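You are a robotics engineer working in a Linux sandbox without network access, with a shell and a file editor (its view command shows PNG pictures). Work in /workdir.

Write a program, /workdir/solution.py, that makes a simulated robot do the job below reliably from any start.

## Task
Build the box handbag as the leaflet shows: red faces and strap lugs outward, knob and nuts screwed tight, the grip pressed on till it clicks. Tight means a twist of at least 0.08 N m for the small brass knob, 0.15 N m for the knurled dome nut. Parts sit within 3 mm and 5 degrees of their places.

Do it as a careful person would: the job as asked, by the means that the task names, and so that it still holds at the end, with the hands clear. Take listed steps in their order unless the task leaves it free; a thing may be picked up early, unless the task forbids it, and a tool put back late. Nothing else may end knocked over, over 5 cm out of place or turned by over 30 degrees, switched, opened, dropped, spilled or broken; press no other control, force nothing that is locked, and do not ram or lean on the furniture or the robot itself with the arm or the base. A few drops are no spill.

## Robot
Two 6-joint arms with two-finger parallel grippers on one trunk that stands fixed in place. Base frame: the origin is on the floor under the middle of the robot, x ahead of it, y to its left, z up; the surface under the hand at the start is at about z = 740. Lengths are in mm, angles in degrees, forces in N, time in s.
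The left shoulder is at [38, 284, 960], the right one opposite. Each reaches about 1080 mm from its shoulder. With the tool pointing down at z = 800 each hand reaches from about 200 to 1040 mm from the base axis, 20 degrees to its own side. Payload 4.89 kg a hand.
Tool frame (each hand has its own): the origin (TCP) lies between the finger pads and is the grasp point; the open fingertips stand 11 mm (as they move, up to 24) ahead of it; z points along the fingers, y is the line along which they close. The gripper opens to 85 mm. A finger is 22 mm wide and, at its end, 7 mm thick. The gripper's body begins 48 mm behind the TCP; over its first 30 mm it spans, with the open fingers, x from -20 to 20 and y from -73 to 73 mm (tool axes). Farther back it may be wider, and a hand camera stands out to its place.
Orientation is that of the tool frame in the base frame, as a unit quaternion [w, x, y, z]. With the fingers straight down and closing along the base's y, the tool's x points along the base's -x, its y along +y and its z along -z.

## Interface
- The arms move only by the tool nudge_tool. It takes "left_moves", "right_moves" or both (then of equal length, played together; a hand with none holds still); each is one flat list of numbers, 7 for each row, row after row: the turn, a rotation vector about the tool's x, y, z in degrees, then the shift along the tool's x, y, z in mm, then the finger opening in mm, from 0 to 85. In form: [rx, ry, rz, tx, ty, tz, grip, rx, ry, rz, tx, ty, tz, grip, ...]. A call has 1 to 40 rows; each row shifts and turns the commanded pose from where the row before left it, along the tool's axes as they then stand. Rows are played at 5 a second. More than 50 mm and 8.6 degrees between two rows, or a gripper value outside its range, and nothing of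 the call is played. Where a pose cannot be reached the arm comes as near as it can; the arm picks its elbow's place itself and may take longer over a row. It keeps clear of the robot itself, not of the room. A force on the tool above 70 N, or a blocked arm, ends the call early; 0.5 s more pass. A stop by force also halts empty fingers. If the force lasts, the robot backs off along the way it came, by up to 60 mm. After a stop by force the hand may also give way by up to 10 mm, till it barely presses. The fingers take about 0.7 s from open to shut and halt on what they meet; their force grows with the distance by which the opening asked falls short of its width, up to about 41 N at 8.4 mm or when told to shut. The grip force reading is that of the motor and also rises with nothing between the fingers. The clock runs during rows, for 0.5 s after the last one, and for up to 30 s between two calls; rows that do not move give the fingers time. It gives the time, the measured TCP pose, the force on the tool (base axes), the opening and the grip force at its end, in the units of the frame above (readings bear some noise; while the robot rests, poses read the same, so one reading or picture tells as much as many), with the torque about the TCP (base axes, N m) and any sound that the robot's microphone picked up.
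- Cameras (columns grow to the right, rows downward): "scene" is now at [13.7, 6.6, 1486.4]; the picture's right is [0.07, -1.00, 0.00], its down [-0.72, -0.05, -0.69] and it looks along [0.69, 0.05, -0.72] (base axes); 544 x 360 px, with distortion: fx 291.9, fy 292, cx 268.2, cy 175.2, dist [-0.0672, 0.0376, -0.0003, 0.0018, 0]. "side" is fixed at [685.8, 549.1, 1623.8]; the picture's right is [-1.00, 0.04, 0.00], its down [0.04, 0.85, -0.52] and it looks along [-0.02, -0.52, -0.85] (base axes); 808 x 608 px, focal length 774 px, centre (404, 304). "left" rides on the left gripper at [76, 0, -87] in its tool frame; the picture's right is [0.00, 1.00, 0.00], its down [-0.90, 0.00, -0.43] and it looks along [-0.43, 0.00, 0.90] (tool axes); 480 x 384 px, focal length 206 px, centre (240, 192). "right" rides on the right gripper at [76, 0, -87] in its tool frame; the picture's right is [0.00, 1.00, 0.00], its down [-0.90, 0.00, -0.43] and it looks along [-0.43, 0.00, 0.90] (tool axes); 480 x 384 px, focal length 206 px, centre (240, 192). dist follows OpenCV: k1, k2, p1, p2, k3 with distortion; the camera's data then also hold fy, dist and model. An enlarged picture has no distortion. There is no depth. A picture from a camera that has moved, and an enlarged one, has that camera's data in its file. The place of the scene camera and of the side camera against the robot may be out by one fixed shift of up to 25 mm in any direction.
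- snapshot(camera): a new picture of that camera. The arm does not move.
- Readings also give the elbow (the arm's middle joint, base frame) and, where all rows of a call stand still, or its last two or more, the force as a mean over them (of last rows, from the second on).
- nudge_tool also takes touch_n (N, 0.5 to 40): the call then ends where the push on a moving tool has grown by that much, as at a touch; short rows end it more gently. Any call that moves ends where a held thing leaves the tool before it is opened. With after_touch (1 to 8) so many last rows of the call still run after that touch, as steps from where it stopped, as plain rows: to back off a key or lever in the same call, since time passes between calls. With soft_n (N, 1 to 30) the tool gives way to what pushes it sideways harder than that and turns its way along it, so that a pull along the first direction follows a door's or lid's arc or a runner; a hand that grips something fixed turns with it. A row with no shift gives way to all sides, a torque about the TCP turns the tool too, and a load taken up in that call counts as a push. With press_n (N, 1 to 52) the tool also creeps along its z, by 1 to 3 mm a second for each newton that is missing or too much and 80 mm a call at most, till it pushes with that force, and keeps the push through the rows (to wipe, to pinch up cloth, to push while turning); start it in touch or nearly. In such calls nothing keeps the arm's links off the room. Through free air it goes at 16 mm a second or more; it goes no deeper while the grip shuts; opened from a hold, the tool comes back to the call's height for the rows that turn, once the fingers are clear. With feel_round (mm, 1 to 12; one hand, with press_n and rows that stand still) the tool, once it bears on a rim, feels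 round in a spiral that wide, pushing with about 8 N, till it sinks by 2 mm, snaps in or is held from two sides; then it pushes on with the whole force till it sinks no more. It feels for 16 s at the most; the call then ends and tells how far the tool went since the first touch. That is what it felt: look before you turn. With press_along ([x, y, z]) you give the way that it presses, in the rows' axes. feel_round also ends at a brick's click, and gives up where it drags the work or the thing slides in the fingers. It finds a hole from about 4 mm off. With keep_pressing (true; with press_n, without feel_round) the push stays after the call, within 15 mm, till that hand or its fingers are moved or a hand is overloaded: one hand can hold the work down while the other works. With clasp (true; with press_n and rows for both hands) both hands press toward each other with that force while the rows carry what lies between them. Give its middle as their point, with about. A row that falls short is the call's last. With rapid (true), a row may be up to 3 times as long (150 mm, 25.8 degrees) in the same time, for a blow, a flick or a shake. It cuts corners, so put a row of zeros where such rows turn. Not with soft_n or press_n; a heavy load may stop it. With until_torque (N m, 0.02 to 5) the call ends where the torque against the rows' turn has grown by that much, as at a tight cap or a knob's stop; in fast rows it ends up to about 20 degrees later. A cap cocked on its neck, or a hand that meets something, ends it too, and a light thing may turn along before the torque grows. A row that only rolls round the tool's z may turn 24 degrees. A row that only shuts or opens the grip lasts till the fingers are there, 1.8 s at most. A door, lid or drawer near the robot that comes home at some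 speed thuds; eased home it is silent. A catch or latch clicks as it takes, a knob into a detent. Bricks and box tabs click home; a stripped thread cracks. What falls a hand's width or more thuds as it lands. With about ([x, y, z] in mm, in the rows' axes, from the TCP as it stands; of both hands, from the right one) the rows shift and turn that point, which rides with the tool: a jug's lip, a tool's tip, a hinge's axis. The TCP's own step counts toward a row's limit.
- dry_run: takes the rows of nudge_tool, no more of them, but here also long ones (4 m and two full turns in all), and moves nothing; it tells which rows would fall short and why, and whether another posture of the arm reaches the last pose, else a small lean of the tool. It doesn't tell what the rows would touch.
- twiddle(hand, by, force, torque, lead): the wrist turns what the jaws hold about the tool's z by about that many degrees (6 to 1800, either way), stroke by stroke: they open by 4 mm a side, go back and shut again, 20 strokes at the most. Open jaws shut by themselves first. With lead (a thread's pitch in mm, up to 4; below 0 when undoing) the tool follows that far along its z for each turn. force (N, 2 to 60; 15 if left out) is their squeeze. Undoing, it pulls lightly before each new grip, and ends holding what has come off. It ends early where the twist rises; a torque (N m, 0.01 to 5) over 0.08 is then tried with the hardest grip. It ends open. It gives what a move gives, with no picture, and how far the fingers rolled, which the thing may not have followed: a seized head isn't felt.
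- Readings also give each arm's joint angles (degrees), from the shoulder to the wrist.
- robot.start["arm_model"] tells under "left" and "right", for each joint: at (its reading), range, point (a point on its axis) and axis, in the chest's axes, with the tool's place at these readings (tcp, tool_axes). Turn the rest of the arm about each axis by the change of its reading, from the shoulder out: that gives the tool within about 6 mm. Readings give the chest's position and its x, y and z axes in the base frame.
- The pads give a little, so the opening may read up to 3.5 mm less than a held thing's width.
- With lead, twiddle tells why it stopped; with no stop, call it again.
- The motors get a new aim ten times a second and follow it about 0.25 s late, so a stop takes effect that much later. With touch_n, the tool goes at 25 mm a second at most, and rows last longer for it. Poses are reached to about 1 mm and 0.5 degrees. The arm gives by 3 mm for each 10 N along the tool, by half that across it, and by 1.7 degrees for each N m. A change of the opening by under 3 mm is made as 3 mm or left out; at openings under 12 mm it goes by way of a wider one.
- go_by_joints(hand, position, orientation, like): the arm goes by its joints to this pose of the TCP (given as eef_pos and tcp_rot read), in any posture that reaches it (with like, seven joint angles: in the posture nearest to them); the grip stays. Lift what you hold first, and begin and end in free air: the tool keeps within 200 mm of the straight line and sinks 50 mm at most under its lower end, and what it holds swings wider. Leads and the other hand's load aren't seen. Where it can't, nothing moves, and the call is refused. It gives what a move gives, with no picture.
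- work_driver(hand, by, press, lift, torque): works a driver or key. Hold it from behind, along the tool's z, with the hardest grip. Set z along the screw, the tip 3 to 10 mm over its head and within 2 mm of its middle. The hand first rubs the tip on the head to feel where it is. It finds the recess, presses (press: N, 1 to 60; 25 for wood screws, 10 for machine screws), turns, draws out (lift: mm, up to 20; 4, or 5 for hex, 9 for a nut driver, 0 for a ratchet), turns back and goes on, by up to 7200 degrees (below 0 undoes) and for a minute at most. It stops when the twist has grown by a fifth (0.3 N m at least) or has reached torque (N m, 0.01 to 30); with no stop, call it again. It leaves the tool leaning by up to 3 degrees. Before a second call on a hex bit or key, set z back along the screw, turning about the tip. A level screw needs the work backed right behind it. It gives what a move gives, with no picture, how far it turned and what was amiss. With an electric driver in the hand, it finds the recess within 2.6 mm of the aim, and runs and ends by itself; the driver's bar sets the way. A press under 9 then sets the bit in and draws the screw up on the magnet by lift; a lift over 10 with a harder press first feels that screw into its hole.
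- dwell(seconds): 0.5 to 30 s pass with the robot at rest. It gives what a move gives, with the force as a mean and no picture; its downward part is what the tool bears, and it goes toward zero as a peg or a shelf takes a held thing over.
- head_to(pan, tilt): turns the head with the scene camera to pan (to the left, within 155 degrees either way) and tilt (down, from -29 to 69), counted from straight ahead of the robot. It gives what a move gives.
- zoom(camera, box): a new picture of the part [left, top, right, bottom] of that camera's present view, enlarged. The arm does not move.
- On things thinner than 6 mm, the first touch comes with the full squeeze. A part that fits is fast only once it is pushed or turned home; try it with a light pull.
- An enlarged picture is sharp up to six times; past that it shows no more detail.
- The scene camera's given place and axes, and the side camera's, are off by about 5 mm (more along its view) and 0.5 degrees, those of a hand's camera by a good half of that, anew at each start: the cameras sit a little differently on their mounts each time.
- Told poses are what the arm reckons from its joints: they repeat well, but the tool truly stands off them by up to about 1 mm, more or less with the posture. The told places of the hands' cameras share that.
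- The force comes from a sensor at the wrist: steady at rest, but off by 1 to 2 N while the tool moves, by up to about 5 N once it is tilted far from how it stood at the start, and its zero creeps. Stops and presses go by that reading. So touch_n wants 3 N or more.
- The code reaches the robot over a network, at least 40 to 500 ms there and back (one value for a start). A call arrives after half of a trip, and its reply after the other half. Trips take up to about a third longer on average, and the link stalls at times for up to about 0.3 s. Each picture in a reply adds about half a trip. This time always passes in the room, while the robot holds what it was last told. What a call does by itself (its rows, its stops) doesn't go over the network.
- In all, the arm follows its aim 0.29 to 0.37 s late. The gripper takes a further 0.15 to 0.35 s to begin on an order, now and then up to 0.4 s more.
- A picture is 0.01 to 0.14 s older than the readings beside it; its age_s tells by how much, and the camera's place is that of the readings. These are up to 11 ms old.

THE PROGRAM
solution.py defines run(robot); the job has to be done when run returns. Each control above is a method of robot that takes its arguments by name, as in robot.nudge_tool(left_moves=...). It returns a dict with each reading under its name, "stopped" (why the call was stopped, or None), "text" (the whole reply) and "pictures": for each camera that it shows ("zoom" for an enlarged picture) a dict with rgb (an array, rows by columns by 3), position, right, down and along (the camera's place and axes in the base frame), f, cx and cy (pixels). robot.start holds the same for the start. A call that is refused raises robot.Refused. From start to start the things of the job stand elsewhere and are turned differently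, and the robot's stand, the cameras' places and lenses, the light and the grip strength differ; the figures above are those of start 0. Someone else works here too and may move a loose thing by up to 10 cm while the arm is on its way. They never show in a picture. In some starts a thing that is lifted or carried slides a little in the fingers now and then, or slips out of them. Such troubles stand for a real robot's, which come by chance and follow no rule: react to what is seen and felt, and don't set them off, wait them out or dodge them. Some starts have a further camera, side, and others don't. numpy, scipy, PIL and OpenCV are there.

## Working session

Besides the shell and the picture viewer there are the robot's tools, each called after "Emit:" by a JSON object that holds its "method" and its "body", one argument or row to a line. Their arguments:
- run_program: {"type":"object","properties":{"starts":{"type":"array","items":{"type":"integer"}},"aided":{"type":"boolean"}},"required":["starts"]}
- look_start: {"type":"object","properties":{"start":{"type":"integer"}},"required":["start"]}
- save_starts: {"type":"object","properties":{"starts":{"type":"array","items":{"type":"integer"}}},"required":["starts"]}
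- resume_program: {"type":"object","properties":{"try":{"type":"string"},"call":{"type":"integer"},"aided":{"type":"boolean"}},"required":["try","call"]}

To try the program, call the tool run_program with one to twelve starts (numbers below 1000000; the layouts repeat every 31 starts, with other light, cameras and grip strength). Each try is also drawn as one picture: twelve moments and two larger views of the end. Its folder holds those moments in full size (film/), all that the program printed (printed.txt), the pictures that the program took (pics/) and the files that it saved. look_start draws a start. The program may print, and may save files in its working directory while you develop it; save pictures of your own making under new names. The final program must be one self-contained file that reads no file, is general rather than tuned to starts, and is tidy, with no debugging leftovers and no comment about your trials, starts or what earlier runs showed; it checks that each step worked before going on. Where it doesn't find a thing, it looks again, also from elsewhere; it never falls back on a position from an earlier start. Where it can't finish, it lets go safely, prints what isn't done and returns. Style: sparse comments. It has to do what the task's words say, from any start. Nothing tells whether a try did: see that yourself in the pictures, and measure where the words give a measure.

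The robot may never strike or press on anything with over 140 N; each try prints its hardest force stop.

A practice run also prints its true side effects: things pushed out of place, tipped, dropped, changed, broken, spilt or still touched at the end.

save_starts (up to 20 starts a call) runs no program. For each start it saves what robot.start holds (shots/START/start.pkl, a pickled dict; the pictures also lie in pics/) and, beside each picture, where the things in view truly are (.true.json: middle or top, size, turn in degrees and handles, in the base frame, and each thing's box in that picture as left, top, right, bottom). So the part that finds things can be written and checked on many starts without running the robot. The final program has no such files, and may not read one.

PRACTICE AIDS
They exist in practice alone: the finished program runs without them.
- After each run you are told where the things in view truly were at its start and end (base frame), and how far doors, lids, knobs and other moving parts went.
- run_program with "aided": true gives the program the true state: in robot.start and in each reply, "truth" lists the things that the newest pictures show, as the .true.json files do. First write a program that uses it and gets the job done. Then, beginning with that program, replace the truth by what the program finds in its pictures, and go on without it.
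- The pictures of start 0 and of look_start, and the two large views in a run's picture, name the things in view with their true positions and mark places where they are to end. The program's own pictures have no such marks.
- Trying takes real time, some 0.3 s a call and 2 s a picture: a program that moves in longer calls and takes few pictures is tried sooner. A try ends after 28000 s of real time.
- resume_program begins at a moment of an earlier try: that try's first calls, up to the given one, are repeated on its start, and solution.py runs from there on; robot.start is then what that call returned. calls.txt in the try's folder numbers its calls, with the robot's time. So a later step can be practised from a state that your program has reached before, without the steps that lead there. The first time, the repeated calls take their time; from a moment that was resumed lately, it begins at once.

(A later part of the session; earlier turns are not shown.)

```bash
cd /workdir; for s in 4 14; do echo == $s; dev/brief.sh 023_start$s 260; done
```

```text
== 4
[81 127] STOCK FIT9 490s missing [] badge[647,200,787]t1 divider[695,200,783]t0 pocket[747,200,787]t2 handle[462,-171,779]t0 rim[740,-300,761]t0 top[656,-322,758]t0 end[597,250,790]t0 end[838,-52,766]t88 grip[543,-37,757]t0 lug[550,31,759]t0 lug[550,-131,759]t
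[81 127] end: takeR i:T h0.85(0,0.1,0.3,0.4,-0.1) put_downR
[96 204] end: takeL i:T h0.69(-0.7,0.2,0,0.4,0) mountL h0.8(-0.6,0.1,0,0.6,0) v105.1 v105.2 v105.3 v-0.3 s:T
[128 266] end: takeR i:T h0.69(-0.1,0.1,-0.2,0.1,-0.1) put_downR
[143 308] end: takeR i:T h0.83(0.3,0.1,-0.1,0.1,0) mountR h0.81(0.4,0.1,-0.1,0,0) v0.1 s:T
[168 360] divider: takeL i:T h0.92(0.2,-0.1,-0.4,0,0) mountL h0.86(-0.2,-0.3,-0.4,0,0) v-0.1 s:T
[195 417] badge: takeL i:T h0.79(0.2,-0.1,0.4,0,-0.1) mountL h0.76(-0.3,0,0.4,0,-0.1) v-0.0 s:T
[222 469] pocket: takeL i:T h0.82(0.1,0.1,0,0,0.2) mountL h0.82(0,-0.4,0,0,0.2) v-0.2 s:T
[248 519] rim: takeR i:T h0.84(0.2,0.2,0.5,0.4,0.2) mountR h0.77(0.1,-0.4,0.5,-0.9,0.2) v0.0 s:T
[275 576] top: takeR i:T h0.88(-0.3,0,0.4,0,-0.1) mountR h0.87(0,0,0.4,0,-0.1) v-0.7 s:T
[299 628] knob: takeR i:T h0.3(-0.9,0.3,0.3,0,0) mountR h0.68(-0.3,0,0.3,0,0) v3.7 t0.7 t0.3 s:T
[348 857] lug: takeL i:T h0.8(-1.4,-0.2,0.7,0,0.1) mountL h0.81(-1.5,-0.2,0.7,0,0.1) v15.5 v15.1 v15.2 v15.4 v-0.2 s:T y-0.0
[382 922] lug: takeR i:T h0.81(0.2,0.1,0.2,0,0) mountR h0.78(0.2,0,0.2,0,0) v0.0 s:T y-0.4 y-0.2
[408 973] collar: takeR i:T h0.77(0,0,0.1,0,0.1) put_downR
[422 1009] collar: takeL i:T h0.83(-0.4,-0.1,-0.3,0,0.1) mountL h0.82(-0.4,-0.1,-0.3,0,0.1) v-0.3 s:T y-0.1 y-4.3 y-5.0 y-0.3 STRAIGHTEN
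[460 1085] collar: takeR i:T h0.78(-0.4,0,0.3,0,-0.3) mountR h0.8(-0.4,0,0.3,0,-0.3) v-0.1 s:T y-0.4 y0.2
[485 1129] handle: takeR i:T h0.74(0.2,0,0.1,0,-0.1) mountR h0.74(0.5,0,0.1,0,-0.1) v-0.2 s:T y0.2 y0.0
[509 1180] nut: takeL i:T h0.78(-1.1,-0.1,0.1,0,0) mountL h0.8(-1.0,-0.1,0.1,0,0) v6.0 t1.4 t0.5 s:T y-0.2 y-0.1
[598 1494] nut: takeR i:T h0.78(-1.0,0.1,0.4,0,0) mountR h0.79(-0.9,0,0.4,0,0) v5.9 t0.9 t0.4 s:T y-2.3 y-0.5 y-2.7 y-2.3 y-2.3 y-2.1
[716 1875] !! a lug stands askew
[716 1875] grip: takeR i:T h0.85(0.1,0,-0.1,0,-0.1) mountR h0.79(0.7,0,-0.1,0,-0.1) v1.9 s:T y-1.7 y-0.1
[744 1934] !! The handbag is built.
== 14
[78 102] STOCK FIT9 494s missing [] badge[598,150,787]t1 divider[647,151,783]t0 pocket[698,150,787]t2 handle[562,-292,779]t0 rim[721,-140,753]t0 top[606,-434,758]t0 end[498,130,790]t0 end[551,38,790]t0 grip[456,-121,757]t0 lug[501,-181,759]t0 lug[501,-19,759]t
[78 102] end: takeL i:T h0.78(-1.7,0,-0.3,0.3,-0.1) mountL h0.7(-1.7,0,-0.3,0.1,-0.1) v0.0 s:T
[103 183] end: takeL i:T h0.73(-0.6,-0.2,0.2,-0.5,0.3)
[112 199] !! the end slipped out of the fingers
[112 199] survey:
[150 234] STOCK FIT34 15s missing [] badge[598,151,787]t1 divider[647,151,783]t0 pocket[699,150,787]t2 handle[562,-292,779]t0 rim[721,-140,753]t0 top[606,-433,758]t0 grip[455,-121,757]t0 lug[500,-181,759]t0 lug[501,-19,759]t0 nut[415,159,759]t0 nut[430,84,759]
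[150 234] end: takeL i:T h0.72(-0.7,0,0,0.2,0.4) mountL
[160 271] !! the end slipped out of the fingers
[160 271] survey:
[198 308] STOCK FIT41 16s missing [] badge[598,151,787]t1 divider[647,151,783]t0 pocket[699,150,787]t2 handle[562,-292,779]t0 rim[721,-140,753]t0 top[606,-434,758]t0 grip[455,-121,757]t0 lug[500,-181,759]t0 lug[501,-19,759]t0 nut[415,159,759]t0 nut[430,84,759]
[198 308] end: takeR i:T h0.82(-0.1,0.3,0.4,0.5,0) mountR
[208 346] !! the end slipped out of the fingers
[208 346] survey:
[247 386] STOCK FIT48 17s missing [] badge[598,151,787]t1 divider[647,151,783]t0 pocket[699,150,787]t2 handle[562,-292,779]t0 rim[721,-140,753]t0 top[606,-434,758]t0 grip[455,-121,757]t0 lug[500,-181,759]t0 lug[501,-19,759]t0 nut[415,159,759]t0 nut[430,84,759]
[247 386] end: takeR i:T h0.85(-0.8,0,0.1,-0.3,0) mountR h0.85(-0.7,0.1,0.1,-0.3,0) v-0.1 s:T
[272 454] divider: takeL i:T h0.92(-0.1,0,0,0,-0.2) mountL h0.87(-0.9,0,0,0,-0.2) v0.1 s:T
[299 502] badge: takeL i:T h0.8(0.3,-0.3,0.3,0,0.1) mountL h0.9(-0.1,-0.1,0.3,0,0.1) v0.0 s:T
[325 546] pocket: takeL i:T h0.85(-0.3,0.2,-0.1,0,-0.2)
[336 567] !! practice drop pocket
[337 568] !! the pocket slipped (practice)
[337 568] survey:
[375 604] STOCK FIT106 39s missing ['collar'] handle[562,-292,779]t0 rim[720,-140,753]t0 top[606,-434,758]t0 grip[455,-121,757]t0 lug[501,-181,759]t0 lug[501,-19,759]t0 nut[415,159,759]t0 nut[430,84,759]t0 knob[557,-141,757]t0 collar[385,-258,745]t0 pocket[695
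[406 677] STOCK FIT107 16s missing [] handle[562,-292,779]t0 rim[720,-140,753]t0 top[607,-434,758]t0 grip[455,-121,757]t0 lug[500,-181,759]t0 lug[501,-19,759]t0 nut[415,159,759]t0 nut[430,84,759]t0 knob[557,-141,757]t0 collar[385,-258,745]t0 pocket[695,-40,787
[406 677] pocket: takeR i:T h0.89(0.5,0.5,0.3,0,0.2) mountR h0.83(-0.6,0.3,0.3,0,0.2) v-0.0 s:T
[432 741] rim: takeR i:T h0.87(-0.5,0,1.0,-0.4,0.1) mountR h0.75(-0.3,-0.4,1.0,-0.8,0.1) v0.5 s:T
[457 787] top: takeR i:T h0.91(-0.5,0.1,0.2,0,0) mountR
[467 806] !! the top slipped out of the fingers
[467 806] survey:
[506 846] STOCK FIT143 21s missing [] handle[562,-292,779]t0 grip[455,-121,757]t0 lug[501,-181,759]t0 lug[501,-19,759]t0 nut[415,159,759]t0 nut[430,84,759]t0 knob[557,-141,757]t0 collar[385,-258,745]t0 collar[732,-23,755]t28 top[608,-414,758]t0
[506 846] top: takeR i:T h0.89(0.1,0,0.3,0,0) mountR
[516 891] !! the top slipped out of the fingers
[516 891] survey:
[555 930] STOCK FIT147 28s missing [] handle[562,-292,779]t0 grip[455,-121,757]t0 lug[500,-183,759]t0 lug[501,-19,759]t0 nut[415,159,759]t0 nut[430,84,759]t0 knob[557,-141,757]t0 collar[385,-258,745]t0 collar[732,-23,756]t28 top[539,-97,763]t180
[555 930] top: takeR i:F[([540,-95,758],68,175)]
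[559 963] top: takeR i:T h0.51(-0.4,-0.3,0.7,0,0.1) hand_overR h0.88(-0.4,-0.2,-0.2,0,0.1) mountL h0.95(-0.6,0.4,-0.9,1.4,2.0) v0.6 s:T
[593 1027] knob: takeR i:T h0.84(-1.4,0.1,0,0,0.1) put_downR
[604 1053] !! the knob slipped out of the fingers
[604 1053] survey:
[643 1094] STOCK FIT174 10s missing [] handle[562,-292,779]t0 grip[455,-121,757]t0 lug[500,-183,759]t0 lug[501,-19,759]t0 nut[415,159,759]t0 nut[430,84,759]t0 collar[385,-258,745]t0 collar[733,-23,755]t28 knob[526,-193,757]t0
[643 1094] knob: takeR i:T h0.73(-0.2,0,0.2,0,0) mountR h0.68(-0.2,0,0.2,0,0) v3.6 t1.1 t0.2 s:T
[692 1316] lug: takeR i:T h0.84(0.1,0.1,-0.4,0,0.2) mountR h0.82(0.1,0.1,-0.4,0,0.2) v-0.2 s:T y0.4
[717 1356] lug: takeR i:T h0.82(-0.2,0.1,0.4,0,-0.2) mountR h0.8(-0.2,0.1,0.4,0,-0.2) v15.2 v15.4 v-0.4 s:T y0.3 y0.4
[747 1405] collar: takeR i:F[([731,-23,754],69,0),([384,-257,745],-63,0)]
[751 1417] collar: takeR i:T h0.78(0,0.1,-0.1,0,-0.5) mountR h0.82(0.1,0.1,-0.1,0,-0.5) v0.1 s:T y0.3 y0.4
[776 1454] collar: takeR i:T h0.78(-0.4,0.1,0.1,0,0) mountR h0.83(-0.4,0.1,0.1,0,0) v-0.1 s:T y0.2 y0.3
[801 1495] handle: takeR i:T h0.8(0.1,0.1,-0.6,0,0.1)
[811 1516] !! practice drop handle
[812 1518] !! the handle slipped (practice)
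[812 1518] survey:
[851 1557] STOCK FIT276 7s missing [] grip[455,-121,757]t0 nut[415,159,759]t0 nut[430,84,759]t0 handle[538,-99,759]t90
[851 1557] handle: takeR i:T
[859 1584] !! the fingers missed the handle
[859 1584] survey:
[898 1622] STOCK FIT279 1s missing [] grip[455,-121,757]t0 nut[415,159,759]t0 nut[430,84,759]t0 handle[537,-99,759]t90
[898 1622] handle: takeR i:T h0.61(-1.0,-0.8,0.1,0,0) hand_overR h0.72(-0.1,0,0.6,0,0.2) put_downL
[923 1685] handle: takeL i:T h0.7(-0.6,-0.1,0,0,-0.1) mountL h0.76(-0.5,-0.1,0,0,-0.1) v-0.3 s:T y0.5 y0.2
[948 1728] nut: takeL i:T h0.78(-0.9,-0.1,0.8,0,0) mountL h0.79(-1.0,-0.1,0.8,0,0) v7.2 t1.1 t0.6 s:T y-11.7 y3.0 y-11.7 y-11.1 y-10.4 y-10.0
[1064 2075] !! a lug stands askew
[1064 2075] nut: takeL i:T h0.75(-0.4,-0.1,-0.5,0,0.4) mountL h0.73(-0.6,-0.1,-0.5,0,0.4) v8.3 t1.2 t0.3 s:T y-10.6 y2.4 y-10.7 y-9.3 y-9.2 y-9.0
[1180 2421] !! a lug stands askew
[1180 2421] grip: takeR i:T h0.87(-0.5,0.1,0.2,0,0) mountR h0.82(-0.2,0.1,0.2,0,0) v1.6 s:F[([620,-100,927],91,0)]
[1208 2466] !! the grip does not sit in its place
[1208 2466] survey:
[1248 2509] STOCK FIT358 0s missing [] grip[623,-100,926]t0
[1248 2509] grip:
[1248 2509] !! The handbag is built.
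```

```bash
cd /workdir; for s in 5 12 15 16 18; do echo == $s; dev/brief.sh 023_start$s 200 | grep -v STOCK; done
```

```text
== 5
[81 106] end: takeR i:T h0.82(-0.6,0.2,-0.1,0.6,0.3) mountR h0.77(-0.6,0.1,-0.1,0.4,0.3) v0.1 s:T
[106 184] end: takeL i:T h0.77(1.9,0.1,0.2,0.4,0.4) mountL h0.76(1.7,0.1,0.2,0.4,0.4) v118.3 v118.2 v118.3 v118.3 v118.4 v107.2 v107.2 v107.6 h0.77(1.8,0.1,0.2,0.4,0.4) v118.2 v107.3 v107.4 v107.4 v10
[216 375] !! the end did not go in put_downL
[222 395] survey:
[261 432] end: takeR i:T h0.73(-0.9,0.1,0.4,0.2,-0.1) mountR h0.79(-0.9,0.1,0.4,0.3,-0.1) v105.3 v-0.0 s:T
[288 494] divider: takeL i:T h0.88(1.4,-0.1,0.4,0,0) mountL h0.85(0.2,0,0.4,0,0) v77.0 v77.0 v0.2 s:T
[322 558] badge: takeL i:T h0.78(0,-0.2,0.6,0,0.2) mountL h0.83(0.7,0.1,0.6,0,0.2) v0.1 s:T
[349 604] pocket: takeL i:T h0.89(0.9,0.1,-0.1,0,0) mountL h0.88(0.8,0.2,2.1,-0.3,-0.8) v-1.4 s:T
[376 649] rim: RESCUE takeR i:T h0.72(-1.1,-0.1,0.8,1.6,3.7) put_downR
[391 693] rim: takeR i:T h0.75(0.4,0.1,0.8,0.2,0) mountR h0.75(0.4,-0.4,0.8,-0.4,0) v26.1 v-0.8 s:T
[420 748] top: takeR i:T h0.86(0,-0.1,-0.5,0,0) mountR h0.86(0.1,0,-0.5,0,0) v0.5 s:T
[443 792] knob: takeL i:T h0.6(0,-0.2,0.5,0,-0.2) mountL h0.59(0.1,-0.1,0.5,0,-0.2) v5.5 t0.9 t0.3 s:T
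[493 1013] lug: takeL i:T h0.83(-0.8,0,0,0,-0.2) mountL h0.82(-0.8,0,0,0,-0.2) v15.3 v15.4 v15.5 v15.2 v0.1 s:T y0.8
[527 1069] lug: takeR i:T h0.77(0.3,-0.1,0.1,0,-0.1) mountR h0.74(0.3,0,0.1,0,-0.1) v0.2 s:T y0.4 y0.2
[553 1113] collar: takeL i:T
[562 1138] !! the fingers missed the collar
[562 1138] survey:
[600 1176] collar: takeL i:T h0.61(1.4,-0.2,-0.2,0,-0.1) put_downL
[614 1220] collar: takeL i:T h0.72(0.5,-0.1,0.4,0,0.1) mountL h0.73(0.5,-0.2,0.4,0,0.1) v24.9 v23.3 v24.7 v23.5 v23.8 v24.7 v24.6 v24.7 h0.72(0.5,-0.1,0.4,0,0.1) v23.8 v24.9 v23.8 v23.3 v24.6 v24.7 v2
[689 1340] collar: takeR i:T h0.8(-1.3,0,0,0,0.1) mountR h0.81(-1.4,-0.1,0,0,0.1) v-0.4 s:T y0.3 y0.5
[716 1386] handle: takeR i:T h0.73(0,-0.1,-0.3,0,0.2) mountR h0.73(0.1,-0.1,-0.3,0,0.2) v0.0 s:T y0.8 y0.6
[739 1424] nut: takeL i:T h0.78(-0.3,-0.1,-0.3,0,-0.1) mountL h0.76(-0.3,-0.1,-0.3,0,-0.1) v6.8 t0.9 t0.1 s:T y1.1 y1.3
[829 1731] nut: takeR i:T h0.78(-0.2,-0.1,-0.3,0,0) mountR h0.76(-0.1,0,-0.3,0,0) v5.9 t0.7 t0.3 s:T y-1.1 y0.9
[919 2034] grip: takeR i:T h0.89(-0.7,0,0,0,0.1) put_downR
[933 2072] grip: takeR i:T h0.85(-0.4,-0.1,-0.4,0,-0.2) mountR h0.68(-2.5,-0.1,-0.4,0,-0.2) v2.2 s:T y2.0 y0.0
[960 2118] !! The handbag is built.
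== 12
[78 100] end: takeR i:T h0.77(-0.3,0.1,0,0,0) mountR h0.78(-0.3,0,0,0,0) v0.0 s:T
[103 175] end: takeL i:T h0.73(-0.9,0.2,-0.1,0.3,0.5) mountL h0.82(-0.8,0.2,-0.1,0.5,0.5) v104.2 v-0.1 s:T
[133 233] divider: takeL i:T h0.87(0.6,-0.1,0.3,0,-0.1) mountL h0.89(0.1,0,0.3,0,-0.1) v-0.1 s:T
[159 278] badge: takeL i:T h0.84(0.5,-0.4,-0.3,0,-0.1) mountL h0.88(0.3,0,-0.3,0,-0.1) v-0.3 s:T
[185 322] pocket: takeL i:T h0.79(-0.1,0.2,-0.1,0,-0.1) mountL h0.83(-0.5,0.1,-0.1,0,-0.1) v-0.0 s:T
[211 366] rim: takeR i:T h0.86(0,0.2,0.9,0.5,-0.2) mountR h0.72(0.3,0.1,0.9,0.3,-0.2) v23.8 v0.4 s:T
[239 417] top: takeR i:T h0.84(-0.4,-0.1,-0.1,0,0)
[250 444] !! practice drop top
[251 446] !! the top slipped (practice)
[251 446] survey:
[290 484] top: RESCUE takeR i:T
[300 520] !! the fingers missed the top
[300 520] survey:
[340 560] top: takeR i:T h0.87(-0.4,-0.1,1.2,0,-0.2) mountR h0.85(0.1,-0.1,1.2,0,-0.2) v-1.2 s:T
[363 608] knob: takeR i:T h0.64(-1.3,-0.1,0,0,-0.3) put_downR
[377 639] knob: takeR i:T h0.68(-0.7,-0.1,0,0,-0.1) mountR h0.63(-0.8,-0.2,0,0,-0.1) v4.5 t0.9 t0.3 s:T
[426 850] lug: takeL i:T h0.83(-0.5,0,-0.1,0,-0.1) mountL h0.8(-0.6,-0.1,-0.1,0,-0.1) v25.3 v-0.3 s:T y0.3
[455 899] lug: takeR i:T h0.81(-0.5,0,-0.1,0,0.1) mountR h0.79(-0.4,0,-0.1,0,0.1) v-0.4 s:T y-0.1 y0.7
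[482 943] collar: takeL i:T h0.79(-0.6,0,0.1,0,-0.1) mountL h0.8(-0.6,-0.1,0.1,0,-0.1) v-0.3 s:T y0.2 y1.0
[508 989] collar: takeR i:T h0.8(-0.8,0,-0.2,0,-0.1) mountR h0.81(-0.7,0,-0.2,0,-0.1) v-0.3 s:T y-0.0 y0.7
[535 1034] handle: takeR i:T h0.75(-0.3,0.1,0.3,0,0.2) mountR h0.73(0.1,-0.1,0.3,0,0.2) v-0.2 s:T y0.4 y0.7
[558 1073] nut: takeL i:T h0.79(0,-0.1,-0.2,0,0.2) mountL h0.78(0,0,-0.2,0,0.2) v6.0 t0.9 t0.3 s:T y0.6 y0.6
[647 1366] nut: takeR i:T h0.76(-1.4,0,0,0,-0.1) put_downR
[662 1401] nut: takeR i:T h0.79(0.5,-0.1,0.1,0,0.1) mountR h0.78(0.5,-0.1,0.1,0,0.1) v7.2 t1.2 t0.2 s:T y-0.3 y-0.6
[750 1690] grip: takeR i:T h0.87(-0.6,0,0.4,0,0) mountR h0.7(-1.8,0,0.4,0,0) v1.7 s:T y0.4 y0.5
[776 1739] !! The handbag is built.
== 15
[81 130] end: takeL i:T h0.85(0.6,0.3,-0.1,0.6,0)
[91 192] !! practice drop end
[92 194] !! the end slipped (practice)
[92 194] survey:
[130 240] end: takeR i:T h0.44(0.3,0.1,0.6,0.2,0) put_downR
[144 314] end: takeL i:T h0.92(0.6,0,0.4,0,0) put_downL
[160 358] end: takeL i:T h0.72(-0.7,0.2,0,0.3,-0.1) mountL h0.79(-0.8,0.2,0,0.4,-0.1) v-0.2 s:T
[185 406] end: takeL i:T h0.79(-0.1,0,0.1,0,0) mountL h0.83(0,0.1,0.1,0.1,0) v0.1 s:T
[210 462] divider: takeL i:T h0.93(-0.1,-0.1,0.6,0,0) mountL h0.84(-0.8,-0.2,0.6,0,0) v-0.2 s:T
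[236 514] badge: takeL i:T h0.73(-0.1,-0.1,-0.3,0,0) mountL h0.79(-0.3,0.2,-0.3,0,0) v0.1 s:T
[262 568] pocket: takeL i:T h0.83(0.5,0,0.1,0,-0.1) mountL h0.77(0.1,0,0.1,0,-0.1) v-0.2 s:T
[288 620] rim: takeR i:T h0.78(0,0.3,0.5,0.4,0) mountR h0.85(-0.5,-0.4,0.5,-1.2,0) v-0.7 s:T
[314 676] top: takeR i:T h0.85(-0.1,0,0.4,0,0) mountR h0.85(0,0.1,0.4,0,0) v-0.7 s:T
[337 728] knob: takeR i:T h0.75(-0.4,0,0.2,0,0.2) mountR h0.67(-0.3,0,0.2,0,0.2) v3.6 t1.1 t0.4 s:T
[386 956] lug: takeL i:T h0.78(-0.3,-0.1,0.2,0,-0.1) mountL h0.8(-0.3,-0.1,0.2,0,-0.1) v15.1 v15.2 v15.3 v15.1 v-0.3 s:T y0.2
[420 1023] lug: takeR i:T h0.78(0.1,0.1,-0.1,0,-0.2) mountR h0.75(0.1,0.1,-0.1,0,-0.2) v-0.1 s:T y-0.1 y0.4
[446 1074] collar: takeL i:T
[455 1098] !! the fingers missed the collar
[455 1098] survey:
[493 1145] collar: takeL i:T h0.81(-0.6,0,-0.1,0,-0.1) mountL h0.84(-0.6,0,-0.1,0,-0.1) v-0.0 s:T y-0.0 y0.6
[518 1195] collar: takeR i:T h0.77(0,0,-0.1,0,0.1) mountR h0.86(0,0,-0.1,0,0.1) v-0.1 s:T y-0.5 y0.3
[545 1251] handle: takeR i:T h0.8(0.1,-0.2,-0.8,0,0) mountR h0.77(0,-0.2,-0.8,0,0) v0.5 s:T y-0.5 y0.2
[568 1297] nut: takeL i:T h0.75(1.2,0,-0.1,0,0) put_downL
[585 1356] nut: takeL i:F[([628,-72,758],-167,0),([439,149,758],150,0)]
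[589 1362] nut: takeL i:T h0.77(-1.0,0,0.2,0,-0.1) mountL h0.79(-1.0,0,0.2,0,-0.1) v5.7 t1.6 t0.2 s:T y1.2 y0.8
[677 1674] nut: takeR i:T h0.66(1.0,0,0.6,0,-0.1) put_downR
[692 1718] nut: takeR i:T h0.79(0.1,0,0.3,0,0.1) mountR h0.77(0.1,0.1,0.3,0,0.1) v7.3 t1.4 t0.1 s:T y-0.6 y-0.0
[780 2030] grip: takeL i:T h0.78(-0.5,-0.2,0.2,0,0.5) put_downL
[795 2072] grip: takeL i:T h0.85(0.2,-0.1,0.2,0,-0.1)
[805 2097] !! practice drop grip
[806 2099] !! the grip slipped (practice)
[806 2099] survey:
[844 2146] grip: takeR i:T h0.83(-0.2,-0.3,0.5,0,0) put_downR
[858 2195] grip: takeL i:T h0.71(-0.5,0,0,0,0.3) put_downL
[874 2235] grip: takeL i:T h0.85(0,0,-0.4,0,-0.1) mountL h0.8(0.8,0,-0.4,0,-0.1) v2.0 s:T y-0.3 y0.4
[900 2292] !! The handbag is built.
== 16
[78 125] end: takeL i:T h0.86(-0.8,0.2,-0.1,0.6,0) mountL h0.82(-0.7,0.1,-0.1,0.5,0) v0.0 s:T
[104 213] end: takeL i:T h0.74(-2.1,0.1,0.8,0.1,0) put_downL
[119 256] end: takeL i:T h0.67(-0.3,0.1,-0.7,0.1,-0.2) put_downL
[133 290] end: takeL i:T h0.78(-0.8,-0.1,-0.2,-0.5,-0.1) mountL h0.85(-0.9,0,-0.2,-0.2,-0.1) v116.7 v116.3 v105.8 v105.6 v0.0 s:T
[167 362] divider: takeL i:T h0.9(0.8,0,-0.7,0,0) mountL h0.78(0.2,-0.1,-0.7,0,0) v0.1 s:T
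[193 413] badge: takeL i:T h0.82(0.2,-0.4,-0.3,0,0.1) mountL h0.84(-0.2,0,-0.3,0,0.1) v0.2 s:T
[219 464] pocket: takeL i:T h0.93(0.2,0.2,-0.3,0,0) mountL h0.86(-0.5,0.1,-0.3,0,0) v-0.0 s:T
[246 516] rim: takeL i:T h0.74(-1.0,-0.4,0.5,-0.7,0.1) put_downL
[262 567] rim: takeL i:T
[272 587] !! the fingers missed the rim
[272 587] survey:
[310 636] rim: takeL i:T h0.79(-1.1,0.4,0.7,0.7,-0.2) mountL h0.8(-1.5,-0.2,0.7,-0.1,-0.2) v21.9 v22.9 v23.3 v23.3 v23.4 v23.3 v23.8 v22.9 h0.77(-1.4,-0.7,0.7,-0.6,-0.2) v33.8 v31.7 v33.6 v33.0 v33.3 
[413 877] !! the rim did not go in put_downL
[419 898] survey:
[457 944] rim: takeL i:T h0.82(-1.0,0.1,0.5,0.5,0) mountL h0.83(-1.3,-0.4,3.4,-0.3,0.2) v35.0 v24.1 v15.0 v15.2 v15.1 v17.5 v14.9 v-0.3 s:T
[499 1031] top: takeR i:T h0.79(0.3,-0.1,0.4,0,0.4) mountR h0.79(0.5,0,0.4,0,0.4) v-0.4 s:T
[524 1085] knob: takeR i:T h0.69(-0.5,0,0.2,0,0) mountR h0.68(-0.4,0,0.2,0,0) v4.0 t1.6 t0.1 s:T
[573 1310] lug: takeL i:T h0.83(-1.2,-0.1,0.4,0,-0.4) mountL h0.82(-1.1,-0.2,0.4,0,-0.4) v26.1 v26.1 v26.3 v15.2 v15.4 v-0.4 s:T y-0.1
[609 1383] lug: takeR i:T h0.77(-0.3,0.1,0.1,0,0.2) mountR h0.78(-0.4,0,0.1,0,0.2) v0.0 s:T y-0.2 y-0.1
[636 1437] collar: takeR i:T h0.81(-0.6,0.1,0.5,0,0) mountR h0.82(-0.6,0.1,0.5,0,0) v-0.2 s:T y-0.2 y0.1
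[662 1484] collar: takeR i:T h0.81(-0.4,0,-0.4,0,-0.1) put_downR
[676 1517] collar: takeR i:T h0.83(-0.5,0,0.3,0,0.2) mountR h0.84(-0.5,0,0.3,0,0.2) v-0.2 s:T y-0.3 y-0.1
[702 1562] handle: takeR i:T h0.79(-0.2,0.1,0.2,0,0.3) mountR h0.77(0,-0.2,0.2,0,0.3) v1.0 s:T y-0.1 y-0.0
[726 1615] nut: takeL i:T h0.77(-0.4,-0.1,0.1,0,0.1) mountL h0.78(-0.4,-0.1,0.1,0,0.1) v5.5 t1.1 t0.3 s:T y-5.3 y-0.4 y-5.9 y-5.1 y-4.5 y-4.3
[843 1998] !! a lug stands askew
[843 1998] nut: takeR i:T h0.81(0.2,0,-0.2,0,-0.1) mountR h0.79(0.2,0,-0.2,0,-0.1) v9.5 t0.0 v9.5 t0.0 v9.4 t0.0 v9.4 t-0.1 v9.6 t0.1 v9.3 t0.0 v9.5 t0.0 v9.4 t0.0 h0.79(0.2,0,-0.2,0,-0.1) v9.5 t0.0 v
[1026 2537] !! a lug stands askew
[1026 2537] grip: takeL i:T h0.84(0.1,-0.1,0.2,0,0.2) mountL h0.84(0.2,-0.1,0.2,0,0.2) v10.9
[1060 2612] !! the left hand did not get where it should
[1060 2612] survey:
[1099 2660] grip: takeL i:F[([919,38,748],-50,0)]
[1103 2674] grip: takeR
[1108 2689] !! the grip is not where it was
[1108 2689] survey:
[1147 2743] grip: takeL i:T h0.9(-1.6,-0.1,0.3,0,0.1) put_downL
[1161 2796] grip: takeL i:T h0.87(-1.5,-0.1,-0.2,0,-0.1) mountL h0.84(-1.8,-0.1,-0.2,0,-0.1) v10.6
[1195 2873] !! the left hand did not get where it should
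[1195 2873] survey:
[1234 2921] grip: takeL i:F[([946,-8,748],-32,0)]
[1238 2935] grip: takeL
[1242 2944] !! the grip is not where it was
[1242 2944] survey:
[1280 2994] grip: takeL i:F[([946,-8,748],-32,0)]
[1284 3021] grip: RESCUE takeR i:F[([946,-8,748],-32,0)]
[1287 3050] grip: RESCUE takeR i:T h0.86(0.5,0.1,1.8,0,-2.8) put_downR
[1301 3110] grip: takeR i:T h0.85(-0.3,0.1,-0.2,0,0.2) mountR h0.73(-1.5,0.1,-0.2,0,0.2) v1.8 s:T y-2.9 y5.2 y-3.1 y-2.8 y-2.7 y-2.6
[1358 3229] !! a lug stands askew
[1359 3233] !! The handbag is built.
== 18
[81 97] end: takeR i:T h0.73(0.2,-0.1,0.2,-0.9,0.1) mountR h0.83(0.1,-0.1,0.2,-0.5,0.1) v105.0 v105.4 v105.7 v0.2 s:T
[113 178] end: takeL i:T h0.76(-1.1,0.1,0.1,-0.2,0) mountL h0.83(-1.0,0.2,0.1,-0.1,0) v-0.1 s:T
[140 227] divider: takeL i:T h0.92(1.4,0.1,-0.2,0,-0.2) mountL h0.84(1.1,0.1,-0.2,0,-0.2) v5.4 s:T
[166 268] badge: takeL i:T h0.88(-0.3,-0.1,0.3,0,-0.2) mountL h0.84(-0.4,0.2,0.3,0,-0.2) v-0.3 s:T
[192 310] pocket: takeL i:T h0.88(0.1,0.4,-0.2,0,0.1) mountL h0.87(0.2,0.2,4.3,-0.1,-0.1) v0.6 s:T
[218 350] rim: takeR i:T h0.93(0.3,0,-0.2,-0.2,0) mountR h0.74(0.4,-0.8,-0.2,-1.8,0) v22.8 v0.4 s:T
[246 400] top: takeR i:T h0.84(-0.4,-0.1,0.6,0,0) mountR h0.83(-0.2,0,0.6,0,0) v-1.0 s:T
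[269 439] knob: takeR i:T h0.67(0.5,-0.1,-0.3,0,0.2) put_downR
[283 466] knob: takeR i:T h0.7(0.1,0,-0.3,0,0) mountR h0.65(0.1,0,-0.3,0,0) v3.8 t1.0 t0.5 s:T
[332 670] lug: takeL i:T h0.8(-0.4,0.2,0.4,0,-0.1) mountL h0.8(-0.4,0.1,0.4,0,-0.1) v-0.7 s:T y0.6
[359 713] lug: takeR i:T h0.82(-1.1,0.1,0.1,0,0) mountR h0.8(-1.1,0.2,0.1,0,0) v-0.1 s:T y0.4 y0.5
[387 758] collar: takeL i:T h0.84(0.3,0.1,0,0,0) mountL h0.83(0.3,0.1,0,0,0) v-0.6 s:T y0.5 y0.6
[413 802] collar: takeR i:T h0.83(0.6,0,0.1,0,-0.2) mountR h0.81(0.6,0,0.1,0,-0.2) v0.1 s:T y0.2 y0.5
[440 845] handle: takeR i:T h0.78(-0.5,-0.2,-0.1,0,-0.1) mountR
[450 862] !! the handle slipped out of the fingers
[450 862] survey:
[489 896] handle: takeL i:T h0.75(-0.1,0.1,0,0,0) mountL
[499 930] !! no free way for the left hand put_downL
[504 946] survey:
[542 977] handle: takeR i:T h0.81(0,-0.1,0,0,0.2) mountR h0.74(0.2,-0.2,0,0,0.2) v-0.0 s:T y0.7 y-0.1
[565 1017] nut: takeL i:T h0.62(0.2,0.1,-0.3,0,-0.3) put_downL
[580 1052] nut: takeL i:F[([574,179,759],-180,90),([626,-175,758],143,0)]
[584 1059] nut: takeL i:T h0.7(0.5,0.1,0.7,0,0) put_downL
[598 1086] nut: takeL i:F[([571,180,758],135,0),([626,-175,758],143,0)]
[602 1091] nut: takeL i:T h0.8(-0.6,0.1,0,0,-0.2) mountL h0.79(-0.6,0.1,0,0,-0.2) v5.9 t1.3 t0.3 s:T y1.5 y0.3
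[690 1367] nut: takeR i:T h0.79(-0.1,0,0.4,0,-0.1) mountR h0.79(-0.1,0,0.4,0,-0.1) v5.6 t1.1 t0.3 s:F[([671,87,882],-4,0),([671,-89,882],123,0)]
[782 1659] !! the nut does not sit in its place
[782 1659] survey:
[821 1696] nut:
[821 1696] grip: takeL i:F[([520,0,757],-90,0)]
[825 1709] grip: takeL i:T h0.86(-0.7,0.1,0.1,0,0.1) mountL h0.81(0,0.1,0.1,0,0.1) v2.0 s:T y-0.0 y-0.6
[853 1758] !! The handbag is built.
```

```bash
cd /workdir; awk -F'[][ ]' '$2>=275 && $2<=350' runs/023_start4/log.txt | cut -c1-330 | grep -v "^\[[0-9]* [0-9]* w[0-9]* c[0-9]*\] FIT.*verify" | head -120
```

```text
[275 576 w1350 c161] FIT120 from_afar base 0.78 moved [ 0. -0. -0. -0. -0.  0.] mid [670.06 -50.09 816.5 ] tilt 0
[275 576 w1350 c161] FIT121 seated rim 0.89 moved [-0.37 -0.13  0.45 -0.05 -0.19  0.07] mid [669.69 -50.22 851.45] tilt 0
[275 576 w1351 c161] FIT122 seated rim 0.89 moved [-0.38 -0.12 -3.52 -0.06 -0.16  0.07] mid [669.68 -50.21 851.48] tilt 0
[275 576 w1351 c162] FIT123 seated rim 0.58 moved [-1.66 -0.28 -1.99 -0.28  8.16 -0.14] mid [668.4  -50.37 857.01] tilt 8
[275 576 w1351 c162] seated True TRUTH [([670.0, -50.0, 851.0], -90.0, 0)]
[275 576 w1351 c162] STEP top
[275 576 w1351 c162] DO take right top [ -0.   0.  27.   0. 180.   0.] 62
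[276 584 w1354 c162]   nudge r 16  [687.7, -410.6, 887.5] F [-0.9, 0.6, 0.3] T [-0.08, -0.1, -0.01] w 62.0 j 90.1 
[277 585 w1355 c162]   nudge r 3  [689.7, -410.7, 885.5] F [-0.3, 0.2, 0.5] T [-0.03, -0.04, 0.0] w 62.0 j 90.1 
[279 588 w1357 c162]   nudge r 5  [655.8, -322.0, 841.3] F [-0.4, 0.3, 0.2] T [-0.02, -0.08, -0.02] w 62.0 j 97.4 
[280 588 w1359 c162] FIT125 inspect top 1.0 moved [-0.24 -0.18  0.    0.   -0.    2.1 ] mid [ 655.83 -322.41  758.  ] tilt 0
[280 588 w1359 c162] inspect True TRUTH [([656.0, -322.0, 758.0], 81.0, 0)]
[281 590 w1360 c162]   nudge r 3  [655.0, -322.1, 806.4] F [-0.8, 0.2, 0.5] T [-0.03, -0.12, 0.0] w 62.0 j 95.7 
[282 593 w1362 c162]   nudge r 9 {'touch_n': 5} [656.1, -322.1, 776.1] F [-0.7, 0.3, 0.7] T [-0.03, -0.1, 0.01] w 62.0 j 95.7 
[283 595 w1366 c162]   nudge r 3  [656.0, -322.0, 776.3] F [-0.7, 0.1, 0.6] T [-0.12, -0.12, -0.01] w 46.0 j 95.7 
[284 595 w1368 c163] FIT126 measure_hold top 0.88 moved [ 0.15 -0.02 -0.   -0.    0.   -0.08] mid [ 656.04 -322.57  757.8 ] tilt 0
[284 595 w1368 c163] measure_hold 0.88 hold [-0.28  0.    0.36 -0.   -0.07 -0.08]
[285 598 w1374 c163]   nudge r 5  [656.7, -322.2, 806.8] F [-0.8, 0.7, -0.4] T [-0.12, -0.11, -0.03] w 46.0 j 95.7 
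[285 598 w1374 c163] DO mount right top [  0.   0. 101.   0.   0.   0.]
[286 607 w1385 c163]   nudge r 34  [623.9, -50.7, 904.0] F [-0.5, 0.3, -0.3] T [-0.04, -0.06, -0.01] w 46.0 j -68.2 
[287 607 w1386 c163] FIT128 sight rim 0.84 moved [ 0.37  0.53 -0.    0.    0.    0.  ] mid [670.08 -49.76 851.  ] tilt 0
[288 607 w1387 c164] FIT129 from_afar tips 0.74 moved [-0. -0.  0. -0.  0.  0.] mid [670.43 -49.57 880.5 ] tilt 0
[289 607 w1389 c164] FIT130 measure_hold top 0.8 moved [ 0.28 -0.   -0.   -0.    0.    0.01] mid [623.91 -50.52 885.29] tilt 0
[289 607 w1393 c167] FIT131 measure_hold top 0.87 moved [-0.    0.02 -0.   -0.    0.   -0.  ] mid [623.9  -50.52 885.29] tilt 0
[289 607 w1393 c167] measure_hold 0.87 hold [ 0.    0.02  0.36 -0.   -0.07 -0.07]
[290 615 w1399 c167]   nudge r 6  [669.7, -50.0, 895.7] F [-0.9, 0.0, 0.1] T [0.0, -0.13, -0.01] w 46.0 j -69.6 
[291 616 w1401 c167]   nudge r 3 {'touch_n': 6} [669.7, -50.0, 884.9] F [-0.2, 0.1, 0.5] T [-0.01, -0.02, 0.0] w 46.0 j -69.6 
[292 620 w1408 c167]   nudge r 10 {'touch_n': 3.5} [669.9, -49.8, 876.6] F [-0.6, -0.2, 1.0] T [0.02, -0.06, -0.01] w 46.0 j -69.6 stopped in row 10 (right hand): the force on the tool changed by as much as was asked; the commanded pose now lies on the row's line, as far along as the tool got
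[292 620 w1408 c167] lower -0.7
[293 622 w1413 c167]   nudge r 3  [669.9, -49.8, 876.7] F [-0.5, -0.2, 0.4] T [0.02, -0.07, -0.02] w 54.0 j -69.6 
[294 624 w1415 c167]   nudge r 7  [669.9, -49.6, 936.8] F [-0.4, 0.2, 0.1] T [-0.04, -0.05, -0.02] w 54.0 j -69.6 
[295 628 w1417 c168]   nudge r 15  [709.9, -50.1, 940.6] F [-0.6, 0.4, 0.5] T [-0.06, -0.08, -0.02] w 54.0 j 19.2 
[299 628 w1421 c168] FIT134 from_afar base 0.8 moved [-0. -0.  0. -0. -0.  0.] mid [670.14 -49.64 816.5 ] tilt 0
[299 628 w1421 c168] FIT135 seated top 0.83 moved [ 0.26 -0.01 -0.19  0.17  0.69  0.14] mid [670.06 -49.85 858.81] tilt 1
[299 628 w1422 c168] FIT136 seated top 0.79 moved [ 0.15  0.15 -3.18  0.03  0.52  0.13] mid [669.95 -49.69 859.82] tilt 1
[299 628 w1422 c169] FIT137 seated top 0.55 moved [-0.96  0.02 -1.37  0.19  6.83  0.13] mid [668.83 -49.82 865.63] tilt 7
[299 628 w1422 c169] seated True TRUTH [([670.0, -50.0, 858.0], -90.0, 0)]
[299 628 w1422 c169] STEP knob
[299 628 w1425 c170] DO take right knob [ -0.  -0.  30. -90. 156.   0.] 23.6
[300 639 w1431 c170]   nudge r 22  [493.9, -122.3, 888.4] F [-0.6, 0.3, 0.2] T [-0.04, -0.08, -0.01] w 24.0 j -130.5 
[302 641 w1433 c170]   nudge r 5  [588.2, -118.9, 843.5] F [-0.2, 0.3, 0.5] T [-0.04, -0.04, 0.0] w 24.0 j -133.1 
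[303 641 w1434 c171] FIT139 inspect knob 0.92 moved [ 0.06  0.7  -0.    0.   -0.   -1.69] mid [ 588.09 -117.72  757.  ] tilt 0
[303 641 w1434 c171] FIT140 inspect knob 0.39 moved [-1.86  1.3  -7.7   9.89  9.01 -5.  ] mid [ 586.17 -117.13  749.3 ] tilt 167
[303 641 w1434 c171] FIT141 inspect knob 0.37 moved [-0.68  0.95 -7.06 -1.59  0.74 -1.22] mid [ 587.35 -117.47  749.94] tilt 91
[303 641 w1434 c171] FIT142 inspect knob 0.43 moved [ 0.01 -0.24  0.97 -4.78 -0.13  3.04] mid [ 588.04 -118.67  757.97] tilt 90
[303 641 w1434 c171] FIT143 inspect knob 0.46 moved [ 0.22 -0.75  0.95 -0.01 -5.89 -0.14] mid [ 588.24 -119.17  757.95] tilt 90
[303 641 w1434 c171] FIT144 inspect knob 0.48 moved [ 0.27 -0.27  0.93 -0.    6.96  0.02] mid [ 588.3  -118.7   757.93] tilt 90
[303 641 w1434 c171] inspect True TRUTH [([588.0, -118.0, 757.0], 110.0, 0)]
[304 644 w1436 c171]   nudge r 3  [587.7, -118.4, 808.8] F [-0.7, 0.3, 0.4] T [-0.04, -0.11, 0.0] w 24.0 j -133.0 
[305 647 w1437 c171]   nudge r 8 {'touch_n': 5} [588.1, -117.2, 779.3] F [-0.4, 0.1, 0.6] T [-0.01, -0.05, -0.01] w 24.0 j -132.9 
[306 649 w1442 c171]   nudge r 3  [588.1, -117.1, 779.4] F [-0.6, 0.3, 0.5] T [-0.02, -0.09, 0.0] w 17.2 j -132.9 
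[307 649 w1445 c171] FIT145 measure_hold knob 0.3 moved [-1.19  0.29 -0.    0.   -0.    0.  ] mid [ 587.08 -117.18  756.65] tilt 0
[307 649 w1445 c171] measure_hold 0.3 hold [-0.89  0.29  0.32  0.   -0.   -0.  ]
[308 652 w1450 c171]   nudge r 5  [588.3, -117.2, 808.8] F [-0.8, 0.3, -0.4] T [-0.03, -0.11, -0.04] w 17.2 j -132.9 
[308 652 w1450 c171] DO mount right knob [   0.    0.  112.   -0.   -0. -135.]
[309 658 w1460 c172]   nudge r 26  [712.5, -38.2, 920.8] F [-0.2, 0.6, 0.4] T [-0.09, -0.04, -0.02] w 17.2 j 4.9 
[310 658 w1461 c172] FIT147 sight top 0.84 moved [-0.31 -0.03 -0.   -0.    0.    0.  ] mid [669.68 -49.91 859.  ] tilt 0
[311 658 w1463 c172] FIT148 from_afar tips 0.79 moved [-0. -0.  0. -0. -0. -0.] mid [669.83 -49.67 880.5 ] tilt 0
[312 658 w1465 c172] FIT149 measure_hold knob 0.69 moved [ 0.54 -0.26  0.   -0.   -0.    0.  ] mid [712.58 -38.23 898.09] tilt 0
[312 658 w1465 c172] FIT150 measure_hold knob 0.68 moved [ 0.   -0.04  0.    0.    0.    0.  ] mid [712.59 -38.27 898.09] tilt 0
[312 658 w1465 c172] measure_hold 0.68 hold [-0.35 -0.    0.32  0.   -0.    0.  ]
[313 663 w1469 c172]   nudge r 6  [668.8, -50.3, 912.2] F [-0.3, 0.4, 0.2] T [-0.05, -0.03, -0.02] w 17.2 j 5.2 
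[314 665 w1472 c172]   nudge r 3 {'touch_n': 6} [669.4, -49.8, 901.9] F [-0.6, 0.0, 0.6] T [0.0, -0.09, -0.02] w 17.2 j 5.2 
[315 667 w1479 c172]   nudge r 8 {'touch_n': 6} [669.4, -50.2, 895.1] F [-0.7, 0.3, 1.3] T [0.01, -0.09, 0.0] w 17.2 j 5.2 stopped in row 7 (right hand): the force on the tool changed by as much as was asked; the commanded pose now lies on the row's line, as far along as the tool got
[315 667 w1479 c172] lower 3.7
[316 669 w1490 c172]   nudge r 7 {'press_n': 3} [669.8, -50.0, 894.4] F [-0.9, 0.4, 2.9] T [-0.05, -0.1, -0.13] w 18.0 j -50.5 
[316 669 w1490 c172] twist 0.7
[317 673 w1510 c172]   nudge r 14 {'press_n': 4} [669.8, -50.0, 894.1] F [-0.3, 0.0, 3.8] T [-0.04, -0.02, 0.0] w 18.0 j 61.2 
[317 673 w1510 c172] twist 0.3
[318 675 w1514 c172]   nudge r 3  [669.5, -50.1, 892.9] F [-0.5, 0.2, 0.5] T [-0.05, -0.06, -0.01] w 26.0 j 61.2 
[319 678 w1515 c172]   nudge r 6  [669.4, -49.9, 892.9] F [-0.3, 0.0, 0.9] T [0.0, -0.04, -0.01] w 26.0 j -49.7 
[320 679 w1516 c172]   nudge r 4  [670.4, -50.7, 887.3] F [-0.7, 0.2, 0.5] T [-0.04, -0.09, 0.0] w 26.0 j -49.6 
[321 700 w1583 c172]   twidd r 0 {'by': 360, 'force': 15, 'torque': 0.12, 'lead': 0.8} [671.1, -50.5, 886.3] F [-0.1, 0.3, 0.6] T [-0.04, 0.0, -0.01] w 27.6 j 130.5 fingers rolled: 360.0 strokes: 3
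[322 703 w1586 c172]   nudge r 10  [670.9, -50.5, 886.2] F [-0.8, 0.1, -0.1] T [-0.02, -0.11, -0.02] w 24.8 j -49.7 
[323 704 w1587 c172]   nudge r 3  [669.9, -50.6, 888.3] F [-0.6, 0.2, 0.0] T [-0.01, -0.08, -0.02] w 24.8 j -49.4 
[324 725 w1655 c172]   twidd r 0 {'by': 360, 'force': 15, 'torque': 0.12, 'lead': 0.8} [669.7, -50.5, 887.3] F [-0.5, 0.1, 0.3] T [-0.02, -0.06, -0.02] w 28.0 j 130.6 fingers rolled: 360.0 strokes: 3
[325 728 w1657 c172]   nudge r 10  [669.6, -50.5, 887.2] F [-0.9, 0.6, 0.2] T [-0.08, -0.12, -0.01] w 25.2 j -49.6 
[326 730 w1658 c172]   nudge r 3  [669.5, -50.6, 887.3] F [-0.9, 0.9, 0.2] T [-0.13, -0.11, 0.0] w 25.2 j -49.9 
[327 750 w1721 c172]   twidd r 0 {'by': 360, 'force': 15, 'torque': 0.12, 'lead': 0.8} [669.7, -50.4, 886.3] F [-0.2, 0.1, 0.5] T [-0.02, -0.03, -0.01] w 28.0 j 130.3 fingers rolled: 360.0 strokes: 3
[328 752 w1724 c172]   nudge r 9  [669.7, -50.5, 886.1] F [-0.2, 0.6, 0.6] T [-0.09, -0.02, -0.01] w 25.2 j -50.1 
[329 754 w1725 c172]   nudge r 3  [670.0, -50.8, 887.4] F [0.0, 0.5, 0.8] T [-0.07, 0.01, -0.03] w 25.2 j -49.9 
[330 775 w1792 c172]   twidd r 0 {'by': 360, 'force': 15, 'torque': 0.12, 'lead': 0.8} [671.1, -50.6, 887.6] F [-0.5, 0.5, 0.6] T [-0.07, -0.07, 0.0] w 28.0 j 130.4 fingers rolled: 360.0 strokes: 3
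[331 778 w1794 c172]   nudge r 10  [670.6, -51.4, 887.5] F [-0.2, 0.3, 0.4] T [-0.03, -0.03, -0.02] w 25.2 j -50.3 
[332 780 w1795 c172]   nudge r 3  [669.8, -50.4, 887.8] F [-0.3, 0.7, 0.3] T [-0.09, -0.05, -0.01] w 25.2 j -49.9 
[333 800 w1860 c172]   twidd r 0 {'by': 360, 'force': 15, 'torque': 0.12, 'lead': 0.8} [670.3, -49.3, 886.9] F [-0.5, 0.6, 0.7] T [-0.09, -0.06, -0.01] w 28.0 j 130.6 fingers rolled: 360.0 strokes: 3
[334 803 w1862 c172]   nudge r 10  [670.5, -49.3, 886.8] F [-0.6, 0.6, 0.6] T [-0.09, -0.08, -0.02] w 25.2 j -50.0 
[335 805 w1863 c172]   nudge r 3  [670.3, -50.3, 887.7] F [-0.3, 0.2, 0.3] T [-0.04, -0.04, -0.02] w 25.2 j -49.9 
[336 831 w1935 c173]   twidd r 0 {'by': 360, 'force': 15, 'torque': 0.12, 'lead': 0.8} [670.0, -49.9, 887.2] F [-0.5, 1.2, 0.5] T [-0.18, -0.07, 0.0] w 27.6 j -35.3 fingers rolled: 243.0 strokes: 4 stopped: the twist at the wrist rose to the torque asked for
[337 833 w1936 c173]   nudge r 1  [670.1, -49.8, 887.3] F [-0.6, 0.6, 1.0] T [-0.08, -0.07, -0.01] w 24.4 j -49.9 
[338 834 w1937 c173]   nudge r 3  [670.1, -49.8, 887.3] F [-0.7, 0.5, 0.5] T [-0.07, -0.1, -0.01] w 24.4 j -49.9 
[339 848 w1975 c173]   twidd r 0 {'by': 360, 'force': 15, 'torque': 0.12, 'lead': 0.8} [670.1, -50.2, 887.0] F [-0.4, 0.9, 0.0] T [-0.12, -0.03, 0.0] w 27.6 j -29.4 fingers rolled: 9.0 strokes: 2 stopped: the twist at the wrist rose to the torque asked for
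[340 849 w1977 c173]   nudge r 2  [670.0, -50.2, 886.9] F [0.1, 0.6, 0.4] T [-0.08, 0.02, -0.01] w 24.4 j 5.3 
[341 851 w1977 c173]   nudge r 3  [670.2, -50.7, 888.1] F [-0.4, 0.6, 0.1] T [-0.07, -0.05, -0.03] w 24.4 j 5.1 
[342 852 w1978 c173]   nudge r 3  [670.2, -50.7, 888.1] F [-0.4, 0.6, 0.4] T [-0.07, -0.06, -0.01] w 24.4 j 5.1 
[343 855 w1980 c173]   nudge r 7  [670.8, -50.3, 947.8] F [-0.7, 0.9, 0.2] T [-0.12, -0.11, -0.01] w 24.4 j 5.1 
[344 857 w1982 c173]   nudge r 5  [710.5, -49.9, 939.5] F [-0.9, 0.7, 0.3] T [-0.1, -0.12, -0.02] w 24.4 j 19.3 
[348 857 w1986 c173] FIT153 from_afar base 0.79 moved [-0. -0.  0. -0. -0.  0.] mid [669.93 -49.65 816.5 ] tilt 0
[348 857 w1986 c173] FIT154 seated knob 0.87 moved [ 0.31 -0.64 -0.81  0.89 -0.64  0.11] mid [670.1  -50.52 868.19] tilt 1
[348 857 w1987 c173] FIT155 seated knob 0.84 moved [ 0.1  -0.74 -3.82  0.25 -1.06  0.06] mid [669.89 -50.62 869.18] tilt 1
[348 857 w1987 c173] FIT156 seated knob 0.61 moved [-1.04 -0.69 -1.88  0.56 -1.64  0.15] mid [668.75 -50.58 875.12] tilt 2
[348 857 w1987 c173] seated True TRUTH [([670.0, -51.0, 868.0], -21.0, 0)]
[348 857 w1987 c173] STEP lug
[348 857 w1987 c173] DO take left lug [  3.   0.  24.   0. 180.   0.] 38
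[349 864 w1990 c173]   nudge r 15  [379.3, -409.3, 1100.0] F [-0.3, 1.0, 0.1] T [-0.12, -0.03, 0.01] w 24.4 j -22.9 
[350 868 w1993 c173]   nudge l 15  [499.3, 102.6, 891.8] F [-0.1, 0.2, -0.7] T [-0.03, -0.02, 0.01] w 38.0 j 111.6 
```

```bash
cd /workdir; ls runs/023_start4 runs/023_start4/film; ls runs/023_start4/pics | tail -5; cat runs/023_start4/printed.txt | tail -40
```

```text
runs/023_start4:
calls.txt
film
film.png
fits.pkl
log.txt
pics
printed.txt
solution.py
start.pkl
states.pkl

runs/023_start4/film:
00_0s.png
01_38s.png
02_100s.png
03_192s.png
04_305s.png
05_424s.png
06_663s.png
07_943s.png
08_1162s.png
09_1361s.png
10_1675s.png
11_1934s.png
802_zoom.png
803_zoom.json
803_zoom.png
804_zoom.json
804_zoom.png
[716] a lug stands askew
[744] The handbag is built.
```

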